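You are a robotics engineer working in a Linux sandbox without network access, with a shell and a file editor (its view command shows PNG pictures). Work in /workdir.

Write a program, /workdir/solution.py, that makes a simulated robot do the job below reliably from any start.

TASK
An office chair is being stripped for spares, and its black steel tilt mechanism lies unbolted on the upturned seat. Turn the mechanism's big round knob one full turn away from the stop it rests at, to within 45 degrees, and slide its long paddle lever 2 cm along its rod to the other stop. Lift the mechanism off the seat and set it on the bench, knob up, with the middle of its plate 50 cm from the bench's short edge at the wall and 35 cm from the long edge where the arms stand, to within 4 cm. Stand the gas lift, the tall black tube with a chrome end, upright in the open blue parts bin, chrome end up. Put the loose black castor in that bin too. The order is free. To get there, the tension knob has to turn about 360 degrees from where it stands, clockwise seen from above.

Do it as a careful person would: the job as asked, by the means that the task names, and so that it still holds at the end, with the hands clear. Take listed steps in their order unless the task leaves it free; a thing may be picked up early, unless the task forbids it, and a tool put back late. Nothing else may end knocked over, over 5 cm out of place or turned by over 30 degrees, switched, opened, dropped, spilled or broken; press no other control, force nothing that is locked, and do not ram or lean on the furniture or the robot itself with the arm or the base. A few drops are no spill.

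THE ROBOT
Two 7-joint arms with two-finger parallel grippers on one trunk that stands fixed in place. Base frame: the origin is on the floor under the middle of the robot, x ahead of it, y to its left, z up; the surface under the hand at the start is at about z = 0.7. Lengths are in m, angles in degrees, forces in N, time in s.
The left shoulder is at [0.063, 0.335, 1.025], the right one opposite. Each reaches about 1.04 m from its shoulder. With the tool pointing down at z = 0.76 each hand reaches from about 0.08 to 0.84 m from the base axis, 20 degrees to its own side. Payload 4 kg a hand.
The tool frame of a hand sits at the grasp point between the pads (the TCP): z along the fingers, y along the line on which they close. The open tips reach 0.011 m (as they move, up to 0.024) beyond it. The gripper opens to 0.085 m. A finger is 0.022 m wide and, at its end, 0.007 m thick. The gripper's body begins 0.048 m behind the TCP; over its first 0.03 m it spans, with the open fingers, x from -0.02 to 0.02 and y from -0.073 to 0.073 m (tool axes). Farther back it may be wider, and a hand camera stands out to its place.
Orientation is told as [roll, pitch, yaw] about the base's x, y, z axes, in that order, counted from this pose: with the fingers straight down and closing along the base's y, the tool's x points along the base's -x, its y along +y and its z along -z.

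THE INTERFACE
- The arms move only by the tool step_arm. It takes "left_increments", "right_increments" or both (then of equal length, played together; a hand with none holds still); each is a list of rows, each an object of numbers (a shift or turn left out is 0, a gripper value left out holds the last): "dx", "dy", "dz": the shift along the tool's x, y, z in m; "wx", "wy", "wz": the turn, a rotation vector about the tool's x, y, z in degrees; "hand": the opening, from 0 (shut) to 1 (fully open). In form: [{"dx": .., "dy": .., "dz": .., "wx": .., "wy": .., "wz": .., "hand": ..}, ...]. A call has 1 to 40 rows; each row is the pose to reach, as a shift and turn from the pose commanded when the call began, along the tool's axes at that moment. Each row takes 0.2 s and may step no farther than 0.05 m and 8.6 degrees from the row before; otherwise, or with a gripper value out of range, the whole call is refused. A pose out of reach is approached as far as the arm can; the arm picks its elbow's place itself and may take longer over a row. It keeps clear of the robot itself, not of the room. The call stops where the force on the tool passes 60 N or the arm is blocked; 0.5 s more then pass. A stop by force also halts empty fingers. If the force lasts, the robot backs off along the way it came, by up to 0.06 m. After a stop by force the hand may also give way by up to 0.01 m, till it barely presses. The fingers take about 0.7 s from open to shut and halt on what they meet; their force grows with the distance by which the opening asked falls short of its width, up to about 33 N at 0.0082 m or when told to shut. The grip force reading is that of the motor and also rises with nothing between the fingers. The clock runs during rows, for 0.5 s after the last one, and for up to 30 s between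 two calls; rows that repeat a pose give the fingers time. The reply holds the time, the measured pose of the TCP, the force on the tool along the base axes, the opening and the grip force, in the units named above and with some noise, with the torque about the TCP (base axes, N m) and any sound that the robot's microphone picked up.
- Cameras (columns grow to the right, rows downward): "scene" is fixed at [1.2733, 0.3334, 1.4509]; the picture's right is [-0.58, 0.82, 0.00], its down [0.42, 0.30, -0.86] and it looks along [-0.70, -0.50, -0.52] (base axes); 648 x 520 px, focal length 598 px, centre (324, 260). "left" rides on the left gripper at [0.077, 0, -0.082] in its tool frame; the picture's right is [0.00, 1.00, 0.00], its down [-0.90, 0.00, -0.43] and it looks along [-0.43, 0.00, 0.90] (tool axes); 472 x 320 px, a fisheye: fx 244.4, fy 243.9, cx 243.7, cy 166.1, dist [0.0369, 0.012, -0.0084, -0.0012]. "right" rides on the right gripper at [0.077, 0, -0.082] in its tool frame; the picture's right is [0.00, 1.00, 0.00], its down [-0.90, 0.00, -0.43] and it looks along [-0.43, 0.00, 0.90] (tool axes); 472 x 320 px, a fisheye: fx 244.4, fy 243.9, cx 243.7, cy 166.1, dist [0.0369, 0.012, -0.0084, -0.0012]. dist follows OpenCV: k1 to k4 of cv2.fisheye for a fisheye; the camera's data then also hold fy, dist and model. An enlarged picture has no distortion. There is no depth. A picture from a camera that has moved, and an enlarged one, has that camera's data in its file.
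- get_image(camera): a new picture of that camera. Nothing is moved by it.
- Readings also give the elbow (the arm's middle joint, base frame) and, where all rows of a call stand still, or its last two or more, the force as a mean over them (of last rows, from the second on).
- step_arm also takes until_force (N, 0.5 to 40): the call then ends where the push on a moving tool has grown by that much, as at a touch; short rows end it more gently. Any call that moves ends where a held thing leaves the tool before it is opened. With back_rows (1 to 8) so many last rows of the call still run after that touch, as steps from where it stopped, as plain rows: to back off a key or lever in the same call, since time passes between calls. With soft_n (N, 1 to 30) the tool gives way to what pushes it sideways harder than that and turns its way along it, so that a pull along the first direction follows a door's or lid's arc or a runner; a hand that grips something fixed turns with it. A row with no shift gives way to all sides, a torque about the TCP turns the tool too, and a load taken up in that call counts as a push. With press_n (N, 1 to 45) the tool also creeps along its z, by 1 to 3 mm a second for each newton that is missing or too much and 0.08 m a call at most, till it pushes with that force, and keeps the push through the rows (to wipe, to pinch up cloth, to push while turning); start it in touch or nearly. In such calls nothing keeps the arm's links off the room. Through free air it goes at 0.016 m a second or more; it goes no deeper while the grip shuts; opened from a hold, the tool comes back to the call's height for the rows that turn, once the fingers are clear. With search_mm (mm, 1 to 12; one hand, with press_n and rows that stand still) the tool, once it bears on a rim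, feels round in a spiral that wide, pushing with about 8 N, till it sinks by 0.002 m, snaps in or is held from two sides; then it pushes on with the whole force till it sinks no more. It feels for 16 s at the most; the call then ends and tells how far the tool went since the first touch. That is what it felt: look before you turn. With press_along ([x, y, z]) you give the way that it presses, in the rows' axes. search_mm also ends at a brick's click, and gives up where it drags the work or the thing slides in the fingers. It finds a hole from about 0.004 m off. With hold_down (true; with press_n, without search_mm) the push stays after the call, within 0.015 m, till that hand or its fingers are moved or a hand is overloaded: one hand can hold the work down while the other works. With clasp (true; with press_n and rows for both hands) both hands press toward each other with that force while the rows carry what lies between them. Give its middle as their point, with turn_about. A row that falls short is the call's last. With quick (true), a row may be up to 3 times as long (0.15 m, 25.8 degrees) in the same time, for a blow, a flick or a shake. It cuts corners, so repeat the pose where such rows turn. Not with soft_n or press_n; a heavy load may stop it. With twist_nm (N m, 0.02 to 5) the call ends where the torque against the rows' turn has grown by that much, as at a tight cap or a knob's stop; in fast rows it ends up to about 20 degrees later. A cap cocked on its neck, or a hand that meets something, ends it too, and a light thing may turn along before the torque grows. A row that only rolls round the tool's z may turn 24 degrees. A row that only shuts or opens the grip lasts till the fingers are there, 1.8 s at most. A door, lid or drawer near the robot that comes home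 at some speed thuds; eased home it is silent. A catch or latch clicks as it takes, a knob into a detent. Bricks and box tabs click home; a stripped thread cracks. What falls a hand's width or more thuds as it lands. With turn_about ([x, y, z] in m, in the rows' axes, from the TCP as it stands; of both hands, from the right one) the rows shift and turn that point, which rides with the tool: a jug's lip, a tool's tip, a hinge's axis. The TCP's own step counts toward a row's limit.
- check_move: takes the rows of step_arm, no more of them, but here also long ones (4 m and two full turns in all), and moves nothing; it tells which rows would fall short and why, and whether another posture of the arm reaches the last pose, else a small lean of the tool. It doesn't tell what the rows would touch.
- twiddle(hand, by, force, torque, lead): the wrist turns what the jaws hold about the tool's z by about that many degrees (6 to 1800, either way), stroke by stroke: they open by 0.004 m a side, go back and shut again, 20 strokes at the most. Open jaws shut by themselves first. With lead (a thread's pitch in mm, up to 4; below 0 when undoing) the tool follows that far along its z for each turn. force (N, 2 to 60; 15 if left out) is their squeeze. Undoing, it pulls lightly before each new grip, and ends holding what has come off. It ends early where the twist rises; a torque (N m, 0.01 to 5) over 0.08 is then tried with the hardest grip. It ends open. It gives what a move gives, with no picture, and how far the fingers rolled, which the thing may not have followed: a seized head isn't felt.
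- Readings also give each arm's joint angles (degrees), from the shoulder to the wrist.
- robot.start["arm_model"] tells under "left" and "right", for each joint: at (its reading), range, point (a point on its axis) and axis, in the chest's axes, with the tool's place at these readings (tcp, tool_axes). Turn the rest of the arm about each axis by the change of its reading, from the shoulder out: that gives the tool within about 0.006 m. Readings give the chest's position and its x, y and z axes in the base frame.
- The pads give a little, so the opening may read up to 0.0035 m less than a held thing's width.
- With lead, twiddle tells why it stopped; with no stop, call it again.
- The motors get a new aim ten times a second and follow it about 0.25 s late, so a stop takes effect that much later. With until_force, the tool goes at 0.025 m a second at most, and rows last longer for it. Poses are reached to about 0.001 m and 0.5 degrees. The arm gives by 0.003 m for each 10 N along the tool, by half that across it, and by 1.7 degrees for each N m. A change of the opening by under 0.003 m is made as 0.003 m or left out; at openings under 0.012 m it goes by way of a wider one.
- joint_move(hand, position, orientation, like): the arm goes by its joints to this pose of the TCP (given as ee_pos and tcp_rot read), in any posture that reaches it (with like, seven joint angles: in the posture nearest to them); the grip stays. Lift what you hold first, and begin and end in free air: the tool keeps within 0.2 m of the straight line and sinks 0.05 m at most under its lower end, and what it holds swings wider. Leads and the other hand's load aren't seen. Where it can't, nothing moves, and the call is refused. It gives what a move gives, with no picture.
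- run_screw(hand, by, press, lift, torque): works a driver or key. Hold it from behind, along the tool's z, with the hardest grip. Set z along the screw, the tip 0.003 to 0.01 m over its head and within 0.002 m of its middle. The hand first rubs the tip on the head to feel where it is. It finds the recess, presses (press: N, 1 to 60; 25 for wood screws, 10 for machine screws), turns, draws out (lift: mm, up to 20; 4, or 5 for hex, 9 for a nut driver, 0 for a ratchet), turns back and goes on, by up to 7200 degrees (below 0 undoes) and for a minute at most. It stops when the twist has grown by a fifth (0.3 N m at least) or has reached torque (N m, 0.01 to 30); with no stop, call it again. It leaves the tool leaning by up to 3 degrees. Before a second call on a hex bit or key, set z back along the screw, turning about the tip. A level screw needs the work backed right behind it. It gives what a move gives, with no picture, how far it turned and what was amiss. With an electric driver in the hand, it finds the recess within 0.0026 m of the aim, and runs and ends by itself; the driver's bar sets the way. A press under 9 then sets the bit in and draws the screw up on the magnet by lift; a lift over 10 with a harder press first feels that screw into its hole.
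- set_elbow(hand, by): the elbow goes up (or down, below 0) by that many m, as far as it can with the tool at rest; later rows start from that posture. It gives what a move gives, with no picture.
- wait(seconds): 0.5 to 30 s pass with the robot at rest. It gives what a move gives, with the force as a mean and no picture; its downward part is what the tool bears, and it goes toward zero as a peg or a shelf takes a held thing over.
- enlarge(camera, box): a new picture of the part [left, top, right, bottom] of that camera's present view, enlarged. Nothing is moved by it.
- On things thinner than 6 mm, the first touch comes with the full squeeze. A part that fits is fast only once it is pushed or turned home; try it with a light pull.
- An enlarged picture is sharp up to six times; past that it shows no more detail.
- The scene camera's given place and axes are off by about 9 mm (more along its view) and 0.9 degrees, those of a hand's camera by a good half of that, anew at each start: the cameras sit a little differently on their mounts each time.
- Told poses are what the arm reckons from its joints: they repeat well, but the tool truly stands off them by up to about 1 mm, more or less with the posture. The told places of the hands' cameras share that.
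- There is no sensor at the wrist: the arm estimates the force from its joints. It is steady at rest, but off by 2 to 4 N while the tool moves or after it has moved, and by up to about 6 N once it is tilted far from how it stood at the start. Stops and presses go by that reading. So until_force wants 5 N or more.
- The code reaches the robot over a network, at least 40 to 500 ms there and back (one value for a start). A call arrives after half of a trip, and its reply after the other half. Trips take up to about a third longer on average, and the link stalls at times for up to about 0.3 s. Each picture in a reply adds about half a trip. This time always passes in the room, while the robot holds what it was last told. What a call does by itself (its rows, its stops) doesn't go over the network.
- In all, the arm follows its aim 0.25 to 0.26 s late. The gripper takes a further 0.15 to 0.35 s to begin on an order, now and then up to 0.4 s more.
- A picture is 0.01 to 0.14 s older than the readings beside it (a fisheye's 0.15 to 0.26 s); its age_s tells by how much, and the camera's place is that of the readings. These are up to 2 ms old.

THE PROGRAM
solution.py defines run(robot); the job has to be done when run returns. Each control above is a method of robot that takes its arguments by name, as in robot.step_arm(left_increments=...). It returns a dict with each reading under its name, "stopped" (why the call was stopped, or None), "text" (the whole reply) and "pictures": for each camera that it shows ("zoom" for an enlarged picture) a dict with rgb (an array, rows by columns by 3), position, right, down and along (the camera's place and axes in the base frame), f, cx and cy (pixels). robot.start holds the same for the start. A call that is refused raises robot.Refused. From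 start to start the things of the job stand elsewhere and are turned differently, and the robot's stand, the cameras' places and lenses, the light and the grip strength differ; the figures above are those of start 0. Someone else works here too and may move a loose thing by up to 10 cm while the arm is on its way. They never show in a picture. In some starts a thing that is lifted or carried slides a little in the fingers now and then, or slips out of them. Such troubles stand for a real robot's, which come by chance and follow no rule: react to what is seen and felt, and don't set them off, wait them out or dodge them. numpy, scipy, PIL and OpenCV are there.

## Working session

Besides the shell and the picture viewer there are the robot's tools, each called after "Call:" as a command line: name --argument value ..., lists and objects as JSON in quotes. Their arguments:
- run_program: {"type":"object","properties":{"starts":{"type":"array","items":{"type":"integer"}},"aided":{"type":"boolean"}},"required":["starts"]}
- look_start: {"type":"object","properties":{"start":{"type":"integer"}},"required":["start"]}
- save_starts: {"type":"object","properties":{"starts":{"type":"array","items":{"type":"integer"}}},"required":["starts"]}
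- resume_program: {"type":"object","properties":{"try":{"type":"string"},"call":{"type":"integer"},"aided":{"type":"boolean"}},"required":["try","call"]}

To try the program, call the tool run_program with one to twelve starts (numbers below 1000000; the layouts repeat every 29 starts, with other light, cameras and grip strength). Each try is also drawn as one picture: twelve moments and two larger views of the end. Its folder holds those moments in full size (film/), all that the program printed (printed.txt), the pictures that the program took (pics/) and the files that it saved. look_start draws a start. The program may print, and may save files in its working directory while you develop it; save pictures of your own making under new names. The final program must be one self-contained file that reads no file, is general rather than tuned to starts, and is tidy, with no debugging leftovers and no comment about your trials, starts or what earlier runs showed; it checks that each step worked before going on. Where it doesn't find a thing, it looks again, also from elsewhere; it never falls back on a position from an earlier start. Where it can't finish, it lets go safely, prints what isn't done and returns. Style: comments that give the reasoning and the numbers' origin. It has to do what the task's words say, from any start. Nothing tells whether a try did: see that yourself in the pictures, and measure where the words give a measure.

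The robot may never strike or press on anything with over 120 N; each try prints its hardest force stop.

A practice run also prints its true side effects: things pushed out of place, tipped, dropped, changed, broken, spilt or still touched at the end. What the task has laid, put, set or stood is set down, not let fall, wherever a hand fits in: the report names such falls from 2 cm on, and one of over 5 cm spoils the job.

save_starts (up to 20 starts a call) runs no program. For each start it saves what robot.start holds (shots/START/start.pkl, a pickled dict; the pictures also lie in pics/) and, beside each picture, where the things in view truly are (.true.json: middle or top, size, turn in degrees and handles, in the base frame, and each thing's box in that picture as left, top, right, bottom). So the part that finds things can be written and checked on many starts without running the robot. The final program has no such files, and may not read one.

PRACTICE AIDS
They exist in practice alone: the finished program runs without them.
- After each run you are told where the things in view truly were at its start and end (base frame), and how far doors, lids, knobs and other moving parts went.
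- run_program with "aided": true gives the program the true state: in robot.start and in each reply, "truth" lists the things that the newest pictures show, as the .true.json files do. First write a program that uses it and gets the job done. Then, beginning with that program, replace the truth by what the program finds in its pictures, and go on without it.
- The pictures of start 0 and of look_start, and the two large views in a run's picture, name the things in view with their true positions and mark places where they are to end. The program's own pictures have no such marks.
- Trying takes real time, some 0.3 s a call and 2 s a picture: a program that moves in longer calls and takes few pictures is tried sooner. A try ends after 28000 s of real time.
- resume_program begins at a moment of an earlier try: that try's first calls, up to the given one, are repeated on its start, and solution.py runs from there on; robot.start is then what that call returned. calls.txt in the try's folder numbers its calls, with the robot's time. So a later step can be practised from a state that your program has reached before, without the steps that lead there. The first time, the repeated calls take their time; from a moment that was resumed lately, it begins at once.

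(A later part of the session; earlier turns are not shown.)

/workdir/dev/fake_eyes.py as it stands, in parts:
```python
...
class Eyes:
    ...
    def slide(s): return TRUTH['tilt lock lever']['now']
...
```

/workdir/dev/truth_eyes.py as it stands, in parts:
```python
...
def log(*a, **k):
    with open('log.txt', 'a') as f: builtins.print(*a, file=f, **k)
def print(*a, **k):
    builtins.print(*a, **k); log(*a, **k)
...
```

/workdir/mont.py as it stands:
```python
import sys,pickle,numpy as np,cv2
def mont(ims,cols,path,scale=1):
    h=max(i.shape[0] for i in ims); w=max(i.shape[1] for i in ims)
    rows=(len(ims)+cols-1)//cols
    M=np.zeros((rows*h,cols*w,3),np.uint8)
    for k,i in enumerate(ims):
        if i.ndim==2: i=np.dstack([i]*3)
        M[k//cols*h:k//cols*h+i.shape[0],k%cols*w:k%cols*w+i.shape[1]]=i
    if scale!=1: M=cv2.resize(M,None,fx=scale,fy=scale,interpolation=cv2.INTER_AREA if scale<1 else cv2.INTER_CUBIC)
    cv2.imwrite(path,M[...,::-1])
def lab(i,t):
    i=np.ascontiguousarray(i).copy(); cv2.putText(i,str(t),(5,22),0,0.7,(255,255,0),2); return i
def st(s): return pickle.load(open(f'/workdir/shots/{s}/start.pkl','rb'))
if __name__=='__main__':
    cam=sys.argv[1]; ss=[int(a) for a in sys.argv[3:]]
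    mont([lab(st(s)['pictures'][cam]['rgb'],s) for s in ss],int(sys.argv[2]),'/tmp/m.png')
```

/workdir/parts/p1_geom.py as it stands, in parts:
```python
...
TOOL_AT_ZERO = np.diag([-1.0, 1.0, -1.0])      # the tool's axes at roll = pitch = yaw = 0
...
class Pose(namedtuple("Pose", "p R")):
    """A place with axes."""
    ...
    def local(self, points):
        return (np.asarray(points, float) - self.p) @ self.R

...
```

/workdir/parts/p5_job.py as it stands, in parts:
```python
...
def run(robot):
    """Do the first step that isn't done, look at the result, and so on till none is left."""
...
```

```bash
cd /workdir && cat > dev/slide.py <<'EOF'
"""How the held thing moves in the tool's axes: slide.py run..."""
from vis import *
import re
for d in sorted(sum([glob.glob(g) for g in sys.argv[1:]],[])):
    T=None; ref=None; out=[]; held=False
    for l in open(d+'/log.txt'):
        m=re.match(r'\s+(\d+)\s+(\S+) (\w+) (\w) (\[.*?\]) (\[.*?\]) F (\[.*?\]) T \[.*?\] w (\S+) (\S+)',l)
        if m:
            T=Pose(np.array(eval(m[5])),Rotation.from_euler('xyz',eval(m[6]),degrees=True).as_matrix()@TOOL_AT_ZERO); t=float(m[2]); w=float(m[8]); gf=float(m[9])
            if gf>15 and w>0.02 and not held and m[3]=='step_': held=True; ref=None; t0=t; seq=[]; k='gas' if w<0.03 else 'cas' if w>0.0585 else 'mech'; G=gf
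            elif held and (gf<15 or w<0.02):
                held=False
                if seq and (max(s[1] for s in seq)>5 or 'left the' in l or w<0.02):
                    s2=[s for i,s in enumerate(seq) if i==0 or abs(s[1]-seq[i-1][1])>2.5 or i==len(seq)-1]
                    out.append(f'{k}({G:.0f}N) '+' '.join(f'{a:.0f}s:{b:.0f}mm' for a,b in s2)+(f' LOST at {t-t0:.0f}s' if w<0.02 or 'stopped' in l else ''))
        elif held and l.startswith('        truth'):
            tr=eval(l[14:]).get(k)
            if tr:
                loc=T.local(tr[:3])
                if ref is None: ref=loc
                seq.append((t-t0,1000*np.linalg.norm(loc-ref)))
    print(d[5:],' | '.join(out))
EOF
./py dev/slide.py 'runs/01[345]*'; grep -v -E "fit |FIND" runs/015_start43/log.txt | sed -n '52,80p' | cut -c1-150
```

```text
013_start10 mech(41N) 2s:0mm 4s:0mm LOST at 6s | mech(41N) 2s:0mm 22s:10mm 25s:8mm
013_start13 mech(29N) 4s:0mm 17s:12mm 20s:8mm | mech(29N) 2s:0mm 11s:5mm 14s:7mm
013_start15 mech(39N) 2s:0mm 4s:3mm 17s:6mm
013_start2 mech(39N) 2s:0mm 17s:6mm
013_start24 
013_start7 mech(34N) 4s:0mm 10s:7mm 25s:6mm | gas(34N) 2s:0mm 6s:8mm 19s:7mm
013_start8 mech(22N) 2s:0mm 12s:10mm 18s:8mm | mech(22N) 2s:0mm 14s:10mm 16s:5mm | mech(21N) 0s:0mm 2s:22mm
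013_start9 
014_start0 
014_start30 mech(26N) 2s:0mm 8s:6mm 22s:10mm 24s:6mm
015_start40 mech(39N) 3s:0mm 11s:7mm 24s:7mm
015_start41 gas(32N) 2s:0mm LOST at 3s
015_start42 mech(27N) 2s:0mm 4s:3mm 15s:10mm 18s:7mm | mech(27N) 2s:0mm 16s:9mm 21s:6mm
015_start43 mech(35N) 2s:0mm 10s:8mm 15s:8mm LOST at 16s
015_start44 mech(31N) 4s:0mm 14s:6mm 46s:14mm 49s:10mm
015_start45 
015_start46 mech(23N) 2s:0mm 4s:3mm 17s:14mm 22s:10mm | mech(23N) 2s:0mm 11s:11mm 15s:9mm
015_start47 mech(21N) 2s:0mm 32s:14mm 34s:10mm
015_start48 mech(35N) 2s:0mm 6s:7mm 18s:9mm
015_start49 
015_start50 
015_start51 mech(31N) 2s:0mm 44s:11mm 84s:10mm
   52  124.4 joint r [0.7868, 0.0673, 0.9401] [-53, 64, 145] F [-5.2, -1.6, -13.7] T [0.6, 0.39, -0.1] w 0.0564 34.3 q [67, 73, 67, 89, 14, -34, -95] 
        truth {'mech': (0.808, 0.038, 0.885, -60.0, 24), 'knob': (5.3,)}
   53  126.0 joint r [0.7144, 0.1812, 0.9401] [-52, 64, 162] F [-5.4, -0.4, -13.8] T [0.55, 0.3, -0.47] w 0.0564 34.0 q [75, 80, 78, 90, 21, -48, -109
        truth {'mech': (0.743, 0.16, 0.885, -43.0, 24)}
   54  128.4 joint r [0.5738, 0.3282, 0.941] [-52, 65, -173] F [-5.3, 0.3, -14.2] T [0.36, 0.64, -0.55] w 0.0564 34.3 q [83, 84, 84, 88, 20, -65, -112
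        truth {'mech': (0.61, 0.321, 0.886, -19.0, 24)}
   55  129.4 joint r [0.5738, 0.328, 0.9096] [-52, 64, -173] F [-4.7, 0.2, -14.3] T [0.27, 0.72, -0.39] w 0.0564 33.8 q [84, 92, 88, 87, 15, -66, -116
        truth {'mech': (0.609, 0.32, 0.855, -19.0, 24)}
   56  130.9 joint r [0.5732, 0.3287, 0.8906] [-53, 65, -174] F [-5.1, -0.4, -0.3] T [0.15, 0.29, -0.55] w 0.0268 1.6 q [84, 93, 86, 87, 12, -65, -113
        truth {'mech': (0.593, 0.33, 0.733, -20.0, 0)}
Trying to set the tilt mechanism at its place on the bench: the right arm stopped short: stopped (right hand): the held thing left the tool; the comma
   57  132.4 wait r [0.5735, 0.3296, 0.8891] [-52, 65, -174] F [-5.5, -0.3, 0.3] T [0.14, 0.25, -0.56] w 0.0 28.9 q [84, 93, 86, 87, 12, -65, -113] 
   58  134.4 step_ r [0.573, 0.329, 0.8848] [-53, 65, -174] F [-5.0, 0.0, 0.6] T [0.04, 0.35, -0.56] w 0.0161 0.1 q [84, 93, 86, 87, 11, -65, -112] 
   59  136.3 joint r [0.5558, 0.2963, 0.9377] [-53, 66, -174] F [-5.2, 1.3, -0.5] T [0.13, 0.36, -0.65] w 0.0161 0.1 q [82, 72, 66, 96, 22, -64, -90] 
   60  137.4 joint r [0.5467, 0.2804, 0.9616] [-53, 66, -174] F [-5.7, 1.4, 0.3] T [0.12, 0.32, -0.77] w 0.0161 0.2 q [81, 65, 62, 100, 26, -64, -85] 
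   61  138.9 step_ r [0.5467, 0.2809, 0.9617] [-53, 66, -174] F [-5.5, 0.8, 0.9] T [-0.01, 0.32, -0.65] w 0.0853 0.1 q [80, 65, 62, 99, 26, -64, -85] 
STEP survey cpu 40 knob 0
   62  142.9 joint r [0.4577, 0.1515, 1.0574] [19, 45, -72] F [-2.3, 2.2, -0.7] T [-0.17, 0.11, -0.24] w 0.0853 0.0 q [81, 44, 83, 96, 87, -84, -64] 
   63  147.7 joint r [0.3597, -0.2854, 1.2203] [0, 0, 0] F [0.2, 0.6, -1.1] T [0.03, 0.12, -0.06] w 0.0853 0.1 q [96, 12, 110, 76, 168, -108, 11] 
   64  148.8 wait r [0.3597, -0.2853, 1.2201] [0, 0, 0] F [0.1, 0.6, -1.2] T [0.02, 0.08, -0.02] w 0.0853 0.0 q [95, 12, 110, 76, 168, -108, 11] 
STEP slide_lever cpu 67 knob 0
   73  179.1 joint l [0.5513, 0.0947, 0.8201] [0, 0, -88] F [0.0, 1.3, 1.4] T [-0.15, 0.06, 0.01] w 0.0853 0.1 q [1, 55, -48, 82, -137, -63, 31] 
   74  180.1 wait l [0.5514, 0.0946, 0.8202] [0, 0, -88] F [0.0, 1.2, 1.3] T [-0.15, 0.05, 0.01] w 0.0853 0.1 q [1, 55, -48, 82, -137, -63, 31] 
   76  181.2 joint l [0.5552, 0.0926, 0.8203] [0, 0, -88] F [-0.5, 0.2, 0.3] T [-0.11, -0.05, 0.01] w 0.0853 0.1 q [1, 56, -48, 80, -137, -64, 31] 
   77  182.1 joint l [0.5561, 0.0924, 0.79] [0, 0, -88] F [-1.4, 0.4, 0.2] T [-0.07, -0.21, 0.23] w 0.0853 0.0 q [2, 58, -47, 82, -135, -60, 30] 
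   78  183.0 joint l [0.5555, 0.0925, 0.7597] [0, 0, -88] F [-1.3, 0.1, 1.2] T [-0.08, -0.09, 0.18] w 0.0853 0.1 q [2, 60, -45, 83, -133, -57, 29] 
   79  183.8 joint l [0.5554, 0.0926, 0.7294] [0, 0, -88] F [-0.1, 0.0, 0.1] T [-0.11, 0.05, 0.3] w 0.0853 0.0 q [3, 63, -44, 83, -131, -54, 27] 
   80  185.2 step_ l [0.5559, 0.0932, 0.7304] [0, 0, -86] F [-1.2, 0.3, -0.2] T [-0.07, -0.07, 0.6] w 0.0356 35.4 q [3, 63, -43, 83, -131, -54, 26] 
   81  187.5 step_ l [0.5465, 0.0715, 0.7302] [0, 0, -86] F [-0.9, 6.5, 4.1] T [-0.13, 0.22, 0.61] w 0.0348 36.1 q [6, 63, -43, 83, -131, -54, 24] 
```

```bash
cd /workdir && ls && cat build.sh && wc -l parts/*.py && cat parts/p5_job.py
```

```text
__pycache__
build.sh
dev
mont.py
parts
pics
pr.sh
py
runs
shots
showp.py
solution.py
sp.py
start0
tab.py
#!/bin/bash
cd /workdir
P="parts/p1_geom.py parts/p2_parts.py parts/p3_arm.py parts/p4a_fit.py parts/p4b_shapes.py parts/p4c_eyes.py parts/p5_job.py"
case $1 in
watch) cat $P dev/truth_eyes.py dev/watch.py > solution.py;;
final) cat $P > solution.py;;
esac
python3 -m py_compile solution.py
  139 parts/p1_geom.py
   46 parts/p2_parts.py
  350 parts/p3_arm.py
  183 parts/p4a_fit.py
   65 parts/p4b_shapes.py
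  254 parts/p4c_eyes.py
  507 parts/p5_job.py
 1544 total


# ------------------------------------------------------------------------------- the job

GOAL = [0.35, -0.50, 0.0]    # for the mechanism, from the bench's corner: the task's two measures
HOVER = 0.09                # from here the camera sees the part and the fingers are clear of it
WAY_IN = 4                  # poses from the hover to the grasp
CLEARANCE = 0.03            # under a carried part
LANDING = 0.02              # the last stretch down is made by feel
ALMOST = 0.01 * UP          # ... so that a hand need only be clear this far above its place
TRIES = 6                   # for each step
FLOOR_TOP = 3.0             # a height for blocks that nothing may pass over

# The robot's own stand: the beam that carries the arms and the post on it.
STAND = [Block(level([0, 0, 0]), np.array([0.18, 0.46]), 0.745),
         Block(level([-0.035, 0, 0]), np.array([0.03, 0.03]), FLOOR_TOP)]

# Where the hands go to look, 0.52 m over the bench: ahead, aside, turned inward.  At the first,
# where they also park, the two cameras take in the whole bench.
LOOKOUTS = [(0.36, 0.285, 0), (0.5, 0.2, 35), (0.36, 0.4, -35)]

# hold: the tool's pose in the part's axes; width: what the jaws then read; cost: how unwelcome;
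# leans: the part's poses, in its level axes, from standing level to the way that it is carried.
Grasp = namedtuple("Grasp", "hold width cost leans", defaults=([level([0, 0, 0])],))
# landing: from how high above its pose the part is lowered by feel.
Place = namedtuple("Place", "pose landing cost")
Plan = namedtuple("Plan", "arm grasp route place")


def hover_over(tool):
    """Up and back from a grasp, so that the open fingers leave the part cleanly."""
    return tool.shifted(HOVER * unit(UP - tool.R[:, 2]))


def way_in(tool):
    return [Pose(p, tool.R) for p in np.linspace(hover_over(tool).p, tool.p, WAY_IN)]


def as_load(part, hold, bulk=True):
    balls = np.c_[hold.local(part.balls[:, :3]), part.balls[:, 3]] if bulk else NO_LOAD.balls
    return Load(part.weight, hold.local(part.centre), balls)


class Job:
    def __init__(self, robot):
        self.link = Link(robot)
        self.arms = [Arm(self.link, side, self.obstacles) for side in ("left", "right")]
        self.left, self.right = self.arms
        self.left.other, self.right.other = self.right, self.left
        self.eyes = Eyes(self.link, self.arms)
        self.where = self.eyes.where
        self.fixed = STAND + [Block(level([0, 0, 0]), np.array([2.0, 2.0]), BENCH)]
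        self.goal = None
        self.in_hand = None         # the part being worked on is no obstacle
        self.at_work = None         # (arm, grasp), from the hover before a grasp to that after it
        self.castor_in_bin = None   # its pose in the bin's axes, once it has been put there
        self.knob_turned, self.knob_was_held = 0.0, False

    # -- knowing the bench

    def obstacles(self, but=None):
        return self.fixed + [block for part in PARTS
                             if part.name in self.where and part is not self.in_hand and part is not but
                             for block in blocks_of(part, self.where[part.name])]

    def at(self, part):
        if part.name not in self.where:
            raise Trouble(f"the {part.name} is nowhere to be seen")
        return self.where[part.name]

    def resting(self, part):
        return level(self.at(part).p, self.at(part).yaw)

    def park(self, arm, lookout=LOOKOUTS[0]):
        ahead, aside, inward = lookout
        side = np.sign(arm.shoulder[1])
        pose = Pose(np.array([ahead, side * aside, BENCH + 0.52]), rot_z(-side * inward) @ TOOL_AT_ZERO)
        if np.linalg.norm(arm.target.p - pose.p) > 0.005:
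            arm.travel(pose)

    def find(self, part, views):
        """Find a part anew.  A castor that the bin's walls hide is taken to lie as it was put."""
        if part is CASTOR and self.castor_in_bin and BIN.name in self.where:
            self.where[part.name] = self.at(BIN).then(self.castor_in_bin)
            self.eyes.find(part, views)
            return True
        return self.eyes.find(part, views)

    def survey(self):
        """Find all parts anew, from more lookouts if need be; the first time, the bench too."""
        felt, missing, corner = self.where.get(MECHANISM.name), PARTS, None
        for lookout in LOOKOUTS:
            for arm in self.arms:
                self.park(arm, lookout)
            views = self.eyes.views(self.arms)
            missing = [part for part in missing if not self.find(part, views)]
            if self.goal is None:
                corner = corner or self.eyes.bench_corner(views[self.left])
            if not missing and (corner or self.goal is not None):
                break
        for part in missing:
            self.where.pop(part.name, None)
        if corner:
            self.learn_bench(corner, views.values())
        if self.knob_was_held and MECHANISM not in missing:
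            # The knob went with the hand; what the plate has turned beyond that counts as well.
            self.knob_turned = max(0.0, self.knob_turned + wrap(self.at(MECHANISM).yaw - felt.yaw))
        self.knob_was_held = False

    def learn_bench(self, corner, views):
        """Note wall, clutter and goal.  Seen aslant the corner may be 0.02 m off, hence a look from above it."""
        wall = Block(level(corner([0, 1.0, 0]), corner.yaw), np.array([2.0, 1.0]), FLOOR_TOP)
        self.fixed += [wall, self.eyes.clutter(views, corner)]
        self.goal = corner(GOAL)
        self.left.travel(Pose(corner([0.06, -0.2, 0.33]), TOOL_AT_ZERO))
        closer = self.eyes.bench_corner(self.eyes.views([self.left])[self.left], near=corner)
        self.goal = (closer or corner)(GOAL)
        self.park(self.left)

    def has_moved(self, part, arm, anywhere):
        """Look at a part with one hand: whether it is off its known pose; None if it doesn't show."""
        before = self.at(part)
        return moved(before, self.at(part)) if self.eyes.find(part, self.eyes.views([arm]), anywhere) else None

    def in_bin(self, part):
        return (part.name in self.where and BIN.name in self.where
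                and (np.abs(self.at(BIN).local(self.at(part).p)[:2]) < [0.11, 0.07]).all())

    def gaps(self, centres, radii, but=None):
        """For each set of balls (n, k, 3): the least gap to what stands on the bench."""
        return np.min([(block.distance(np.asarray(centres)) - radii).min(-1)
                       for block in self.obstacles(but) if block.top > BENCH], 0)

    def part_gaps(self, part, poses):
        return self.gaps([pose(part.balls[:, :3]) for pose in poses], part.balls[:, 3], but=part)

    # -- planning a carry

    def carry_route(self, arm, part, grasp, place, first, bound):
        """The Route that takes a part to just above a Place, if it costs less than `bound`.

        The way runs up, round the shoulder and down, as low as it can: the lower, the less harm
        is done if the part slips.  Unless the part is held already, the way in comes before it.
        """
        hold, leans, goal = grasp.hold, grasp.leans, place.pose
        load, weight = as_load(part, hold), as_load(part, hold, bulk=False)
        held = arm.load is not NO_LOAD
        start = arm.target.then(hold.inverse()) if held else self.at(part)
        start = level(start.p, start.yaw)
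        lead = [arm.target] if held else way_in(start.then(hold))
        ends = np.array([start.p, goal.p]) - arm.shoulder
        reach, angle = np.hypot(ends[:, 0], ends[:, 1]), bearing(ends)
        sweep = angle[1] - angle[0]
        turn = sweep + wrap(goal.yaw - start.yaw - sweep)
        steps = int(max(apart(start.p, goal.p) / 0.035, abs(turn) / 10)) + 1
        low = goal.shifted(place.landing * UP)
        lowest = max(self.at(part).p[2] + CLEARANCE, goal.p[2] + CLEARANCE, low.p[2])

        def column(pose, z):
            heights = np.linspace(pose.p[2], z, int(np.ceil(abs(z - pose.p[2]) / 0.035)) + 1)
            return [level(at_height(pose.p, height), pose.yaw) for height in heights[1:]]

        best = None
        for extra in np.arange(0, 0.16, 0.025):
            height, penalty = lowest + extra, 60 * extra
            if penalty >= (best.cost if best else bound):
                break
            across = [level(at_height(arm.shoulder + np.interp(s, [0, 1], reach) * toward(angle[0] + s * sweep),
                                      height), start.yaw + s * turn) for s in np.linspace(0, 1, steps + 1)[1:]]
            # 0.015 m lower, for what the part may sag or slide in the fingers.
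            if self.part_gaps(part, [pose.shifted(-0.015 * UP).then(leans[-1]) for pose in across]).min() < LEAST_ROOM:
                continue
            up = [start.then(lean) for lean in leans[1:]] + [pose.then(leans[-1]) for pose in column(start, height)]
            down = [pose.then(leans[-1]) for pose in column(across[-1], low.p[2])]
            down += [low.then(lean) for lean in leans[-2::-1]]
            by_feel = column(low, goal.p[2] + ALMOST[2])
            poses = up + [pose.then(leans[-1]) for pose in across] + down + by_feel
            loads = [weight] * len(lead + up) + [load] * len(across) + [weight] * len(down + by_feel)
            route = arm.route(lead + [pose.then(hold) for pose in poses], loads, first)
            if route and route.cost + penalty < (best.cost if best else bound):
                best = Route(route.poses[:-len(by_feel)], route.postures[:-len(by_feel)], route.cost + penalty)
        return best

    def plan_carry(self, part, places, picks, from_here):
        """The best Plan among some picks (arm, grasp) and the Places that go with each hold.

        The strain at a way's two ends is quick to find and bounds its cost, so that only the
        promising ways need be worked out.
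        """
        def strain(arm, grasp, pose):
            return arm.least_strain(pose.shifted(ALMOST).then(grasp.hold), as_load(part, grasp.hold, bulk=False))

        start = self.resting(part)
        rated = [(0.0 if from_here else strain(arm, grasp, start), arm, grasp) for arm, grasp in picks]
        options = []
        for at_start, arm, grasp in sorted(rated, key=lambda pick: pick[0] + pick[2].cost)[:12]:
            for place in places(grasp.hold) if np.isfinite(at_start) else []:
                cost = place.cost + grasp.cost + abs(wrap(place.pose.yaw - start.yaw)) / 90
                options.append((cost + max(at_start, strain(arm, grasp, place.pose)), cost, arm, grasp, place))
        best, least = None, np.inf
        for count, (bound, cost, arm, grasp, place) in enumerate(sorted(options, key=lambda option: option[0])):
            if bound >= least or count > (25 if best else 150):
                break
            route = self.carry_route(arm, part, grasp, place, arm.joints if from_here else None, least - cost)
            if route:
                best, least = Plan(arm, grasp, route, place), cost + route.cost
        if best is None:
            raise NoWay(f"there is no free way to carry the {part.name}")
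        return best

    def plan_reach(self, part, picks, from_here, dislike=lambda arm, q: 0.0):
        """The Plan for the easiest of some picks, for work on a part where it stands."""
        options = []
        for arm, grasp in picks:
            route = arm.route(way_in(self.resting(part).then(grasp.hold)), [NO_LOAD] * WAY_IN,
                              arm.joints if from_here else None)
            if route:
                cost = grasp.cost + route.cost + arm.remoteness(route.postures[0]) + dislike(arm, route.postures[-1])
                options.append((cost, Plan(arm, grasp, route, None)))
        if not options:
            raise NoWay(f"no hand can get at the {part.name}")
        return min(options, key=lambda option: option[0])[1]

    # -- taking and putting

    def take(self, part, grasps, planner):
        """Bring a hand over a part, following it if someone moves it meanwhile, and grip it.

        planner(picks, from_here) gives a Plan for the part as it is known; the last is returned.
        """
        for _ in range(4):
            self.in_hand = part
            arm, grasp, route, _ = planner([(arm, grasp) for arm in self.arms for grasp in grasps], False)
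            self.in_hand = None
            self.park(arm.other)
            arm.travel(route.poses[0], route.postures[0])
            off = self.has_moved(part, arm, anywhere=False)
            if off is None:
                raise Trouble(f"the {part.name} is no longer where it was")
            if not off:
                break
        else:
            raise Trouble(f"the {part.name} does not stay put")
        self.in_hand = part
        plan = planner([(arm, grasp)], True)
        self.at_work = arm, grasp
        arm.close_in(plan.route.poses[:WAY_IN], plan.route.postures[:WAY_IN])
        arm.grip(0.0)
        self.check_hold()
        return plan

    def holds(self):
        arm, grasp = self.at_work
        return abs(arm.opening - grasp.width) < 0.008

    def check_hold(self):
        if not self.holds():
            raise Trouble(f"the {self.in_hand.name} is not in the jaws (they read {self.at_work[0].opening:.3f} m)")

    def let_go(self, arm):
        """Open and back away, first by a little only so that the fingers touch nothing beside."""
        arm.load = NO_LOAD
        arm.grip(arm.opening + 0.016)
        way_out = way_in(arm.target)[-2::-1]
        route = arm.route(way_out, [NO_LOAD] * len(way_out), arm.joints)
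        if route:
            arm.follow(route.poses, route.postures)
        else:
            arm.go(way_out[-1], step=0.02)
        arm.grip(FULL_OPENING)
        self.in_hand = self.at_work = None

    def lower(self, arm, most):
        """Go down till something bears the load and 3 N more; how far that was, or None.

        Under 7 N the arm's own error in reckoning the force could end the move.
        """
        start = arm.target
        free = arm.line(start.shifted(-most * UP), step=0.004, until_force=max(arm.load.weight + 3, 7))
        return None if free else start.p[2] - arm.pose.p[2]

    def set_down(self, arm, place):
        """Lower the held part onto its place; if it meets something too soon, go back up and give False.

        A part that has slid in the fingers lands up to 0.02 m early; arm and pads give 0.02 m.
        """
        start = arm.target
        depth = self.lower(arm, place.landing + 0.025)
        self.check_hold()
        if depth is None:
            raise Trouble(f"the {self.in_hand.name} met nothing to stand on")
        if depth < place.landing - 0.022:
            arm.go(start)
        return depth >= place.landing - 0.022

    def transfer(self, part, grasps, places, landmark=None):
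        """Pick a part up and set it down at one of `places`, which may depend on a `landmark`."""
        taken = []

        def planner(picks, from_here):
            return self.plan_carry(part, lambda hold: [place for place in places(hold) if all(
                apart(place.pose.p, spot) > 0.015 for spot in taken)], picks, from_here)

        arm, grasp, route, place = self.take(part, grasps, planner)
        arm.load = as_load(part, grasp.hold)
        arm.follow(route.poses[WAY_IN:], route.postures[WAY_IN:])
        for _ in range(4):
            self.check_hold()
            # The parked hand has the better view; if the arm hides the landmark, feel has to do.
            if not (landmark and self.has_moved(landmark, arm.other, anywhere=True)):
                if self.set_down(arm, place):
                    break
                taken.append(place.pose.p)
            _, _, route, place = planner([(arm, grasp)], True)
            arm.follow(route.poses, route.postures)
        else:
            raise Trouble(f"the {part.name} finds no place to stand")
        felt = arm.pose.then(grasp.hold.inverse())
        self.where[part.name] = level(at_height(felt.p, place.pose.p[2]), felt.yaw)
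        self.let_go(arm)

    def put_back(self, arm, grasp):
        """Return the held part to where it stood, or failing that set it down on the spot."""
        home = Place(self.resting(self.in_hand), LANDING, 0.0)
        try:
            route = self.plan_carry(self.in_hand, lambda hold: [home], [(arm, grasp)], True).route
            arm.follow(route.poses, route.postures)
        except Trouble as trouble:
            print(trouble)
        if self.holds():
            self.lower(arm, arm.pose.p[2] - BENCH)

    def take_stock(self):
        """Free a hand that trouble has left at a part, then see how things stand."""
        for _ in range(3):
            try:
                if self.at_work:
                    arm, grasp = self.at_work
                    self.link.call("wait", seconds=1.0)     # jaws that have lost their part shut in 0.7 s
                    if arm.load is not NO_LOAD and self.holds():
                        self.put_back(arm, grasp)
                    self.let_go(arm)
                self.in_hand = None
                return self.survey()
            except Trouble as trouble:
                print(trouble)

    # -- the steps

    def places_in_bin(self, part, wanted_gap, thrift):
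        """Places on the bin's floor where part and hand have room; `thrift` draws them to its ends."""
        def places(hold):
            bin_pose = self.at(BIN)
            balls = np.vstack([part.balls, np.c_[hold(HAND_BALLS[:, :3]) + ALMOST, HAND_BALLS[:, 3]]])
            spots = np.array([[x, y, BIN_FLOOR] for x in np.arange(-0.07, 0.071, 0.01)
                              for y in np.arange(-0.03, 0.031, 0.01)])
            rated = []
            for turn in np.arange(0, 360, 20):
                yaw = bin_pose.yaw + turn
                along = spots[:, :1] + part.balls[:, :3] @ rot_z(turn)[0]
                left_free = np.maximum((along - part.balls[:, 3]).min(1), -(along + part.balls[:, 3]).max(1))
                gaps = self.gaps(Pose(bin_pose(spots)[:, None], rot_z(yaw))(balls[:, :3]), balls[:, 3])
                costs = np.where(gaps > 0.006, (np.maximum(wanted_gap - gaps, 0) / 0.004) ** 2, np.inf)
                costs += thrift * (0.04 - left_free)
                rated += [Place(level(bin_pose(spots[i]), yaw), BIN_RIM, costs[i])
                          for i in np.argsort(costs)[:3] if np.isfinite(costs[i])]
            return rated
        return places

    def bin_castor(self):
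        self.castor_in_bin = None
        # The wheel spins freely, so the castor rolls out of jaws that meet its hood aslant.  They
        # take the wheel alone, past the hood's two ends, or else wheel and hood along the stem.
        grasps = [Grasp(Pose(at_height(0.004 * toward(line + 90), CASTOR_TOP - 0.008), aim(line + side, tilt)),
                        0.061, cost + abs(tilt) / 14)
                  for line, cost in ((77, 0), (0, 3)) for side in (90, -90) for tilt in (0, 14, -14)]
        self.transfer(CASTOR, grasps, self.places_in_bin(CASTOR, 0.02, 100), BIN)
        self.castor_in_bin = self.at(BIN).inverse().then(self.at(CASTOR))

    def bin_gas_lift(self):
        # From the side, under the chrome end's top: the palm stays off the valve's button there.
        grasps = [Grasp(Pose(np.array([0, 0, GAS_LIFT_TOP - below]), aim(heading, tilt)), 0.027, cost)
                  for heading in range(0, 360, 20) for tilt, below, cost in ((55, 0.06, 0), (25, 0.03, 3))]
        self.transfer(GAS_LIFT, grasps, self.places_in_bin(GAS_LIFT, 0.032, 0), BIN)

    def paddle_grasps(self):
        """The jaws take the paddle's two edges, with their tips 0.01 m under it."""
        spot = at_height(PADDLE - [self.eyes.slide, 0, 0], 0.03)
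        return [Grasp(Pose(spot, aim(PADDLE_YAW - 5 + side, tilt)), 0.036, abs(tilt) / 10)
                for side in (0, 180) for tilt in (0, -25, 25)]

    def paddle_strain(self, pose):
        """How hard it would be to get at the paddle and pull it, with the mechanism at a pose."""
        if self.lever_slid():
            return 0.0
        self.in_hand, pull = MECHANISM, level([-LEVER_TRAVEL, 0, 0])
        strain = min(max(arm.least_strain(tool, NO_LOAD) for tool in (
            hover_over(pose.then(grasp.hold)), pose.then(grasp.hold), pose.then(pull).then(grasp.hold)))
            for arm in self.arms for grasp in self.paddle_grasps())
        self.in_hand = None
        return strain

    def places_for_mechanism(self):
        """Places at the goal and, for the heavy lift off the seat, also stops on the way to it."""
        places = []
        for yaw in range(-30, 91, 10):
            # The pull on the lever will draw the plate along by some 0.004 m.
            goal = level(self.goal + 0.004 * toward(yaw), yaw)
            cost = self.paddle_strain(goal) / 4
            if np.isfinite(cost):
                places += [Place(goal.shifted([x, y, 0]), LANDING, cost + 150 * np.hypot(x, y))
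                           for x, y in ((0, 0), (0, -0.012), (0.012, 0), (0, 0.012), (-0.012, 0))]
            if self.at(MECHANISM).p[2] > BENCH + 0.02:
                places += [Place(goal.shifted([x, y, 0]), LANDING, 8)
                           for x in (-0.08, -0.04, 0, 0.04, 0.08) for y in (-0.04, -0.08, -0.12, -0.16)]
        gaps = self.part_gaps(MECHANISM, [place.pose for place in places]) if places else []
        return [place._replace(cost=place.cost + (max(0.05 - gap, 0) / 0.015) ** 2)
                for place, gap in zip(places, gaps) if gap > 0.012]

    def mechanism_placed(self):
        """Of the 0.04 m allowed, 0.012 are left for the cameras' errors and 0.008 for the work on it."""
        if self.goal is None or MECHANISM.name not in self.where:
            return False
        now = self.at(MECHANISM)
        return apart(now.p, self.goal) < (0.028 if self.lever_slid() else 0.02) and np.isfinite(self.paddle_strain(now))

    def move_mechanism(self):
        if self.goal is None:
            raise Trouble("the bench's corner at the wall is nowhere to be seen")
        # The jaws take the knob along a line that passes (nearly) over the centre of mass, 17
        # degrees off the plate's long axis; otherwise the plate swings down about that line.
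        # A flat hand keeps the arm's own weight nearer to the shoulder.
        turns = [(aim(heading + side, tilt), abs(heading + 14) / 2 + tilt / 50)
                 for heading in (-14, -9) for side in (0, 180) for tilt in (0, 30, 55, 65, 74, 80)]
        # The centre of mass lies 0.05 m beside the knob, a lever that a weak grip barely bears.
        # Carried with that end 20 degrees down, it hangs more nearly under the pads.
        leans = [tipped(np.array([-0.087, -0.12, 0]), -104, angle) for angle in (0, 7, 14, 20)]
        grasps = [Grasp(Pose(KNOB - 0.004 * R[:, 2], R), 0.057, cost, leans) for R, cost in turns]
        places = self.places_for_mechanism()
        self.transfer(MECHANISM, grasps, lambda hold: places)
        self.knob_was_held = True

    def lever_slid(self):
        return self.eyes.slide >= LEVER_TRAVEL

    def slide_lever(self):
        """Pull the paddle out, 0.006 m farther than it goes: arm and pads give that much at the stop."""
        arm = self.take(MECHANISM, self.paddle_grasps(), partial(self.plan_reach, MECHANISM)).arm
        pull = (LEVER_TRAVEL - self.eyes.slide + 0.006) * toward(self.at(MECHANISM).yaw + 180)
        arm.go(arm.target.shifted(pull), step=0.003)
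        self.check_hold()
        self.eyes.slide = LEVER_TRAVEL      # till the next look at the paddle says otherwise
        self.let_go(arm)

    def knob_done(self):
        return self.knob_turned > 345

    def turn_knob(self):
        """Turn by the last joint alone, half a turn at a time, so that the knob is not pushed aside."""
        grasps = [Grasp(Pose(KNOB + [0, 0, 0.008], aim(heading, 0)), 0.057, 0) for heading in range(0, 360, 30)]
        arm = self.take(MECHANISM, grasps, partial(
            self.plan_reach, MECHANISM, dislike=lambda arm, q: (arm.roll_of(q) + 90) ** 2 / 200)).arm
        self.knob_was_held = True
        while True:
            start = arm.roll_of(arm.joints)
            stroke = min(360 - self.knob_turned, 180, 160 - start)
            try:
                arm.roll(stroke)
            finally:
                self.knob_turned += arm.roll_of(arm.joints) - start
            self.check_hold()
            if self.knob_done():
                break
            arm.grip(FULL_OPENING)
            arm.roll(-max(stroke, min(360 - self.knob_turned, 180)))
            arm.grip(0.0)
            self.check_hold()
        self.let_go(arm)


Step = namedtuple("Step", "words done do")


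def run(robot):
    """Do the first step that isn't done, look at the result, and so on till none is left."""
    job = Job(robot)
    steps = [Step("put the castor in the bin", partial(job.in_bin, CASTOR), job.bin_castor),
             Step("set the tilt mechanism at its place on the bench", job.mechanism_placed, job.move_mechanism),
             Step("slide the lever to its other stop", job.lever_slid, job.slide_lever),
             Step("turn the knob by one turn", job.knob_done, job.turn_knob),
             Step("stand the gas lift in the bin", partial(job.in_bin, GAS_LIFT), job.bin_gas_lift)]
    tried, put_off = [], []
    while True:
        job.take_stock()
        undone = [step for step in steps if not step.done()]
        step = next((step for step in undone if tried.count(step) < TRIES and step not in put_off), None)
        if step is None:
            break
        tried.append(step)
        try:
            step.do()
            put_off = []
        except Trouble as trouble:
            print(f"Trying to {step.words}: {trouble}")
            # A new look may show a way, so a step is put off only from the second failure on.
            put_off += [step] * (isinstance(trouble, NoWay) and tried.count(step) > 1)
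    print("Not done: " + "; ".join(step.words for step in undone) if undone else "All done.")
```

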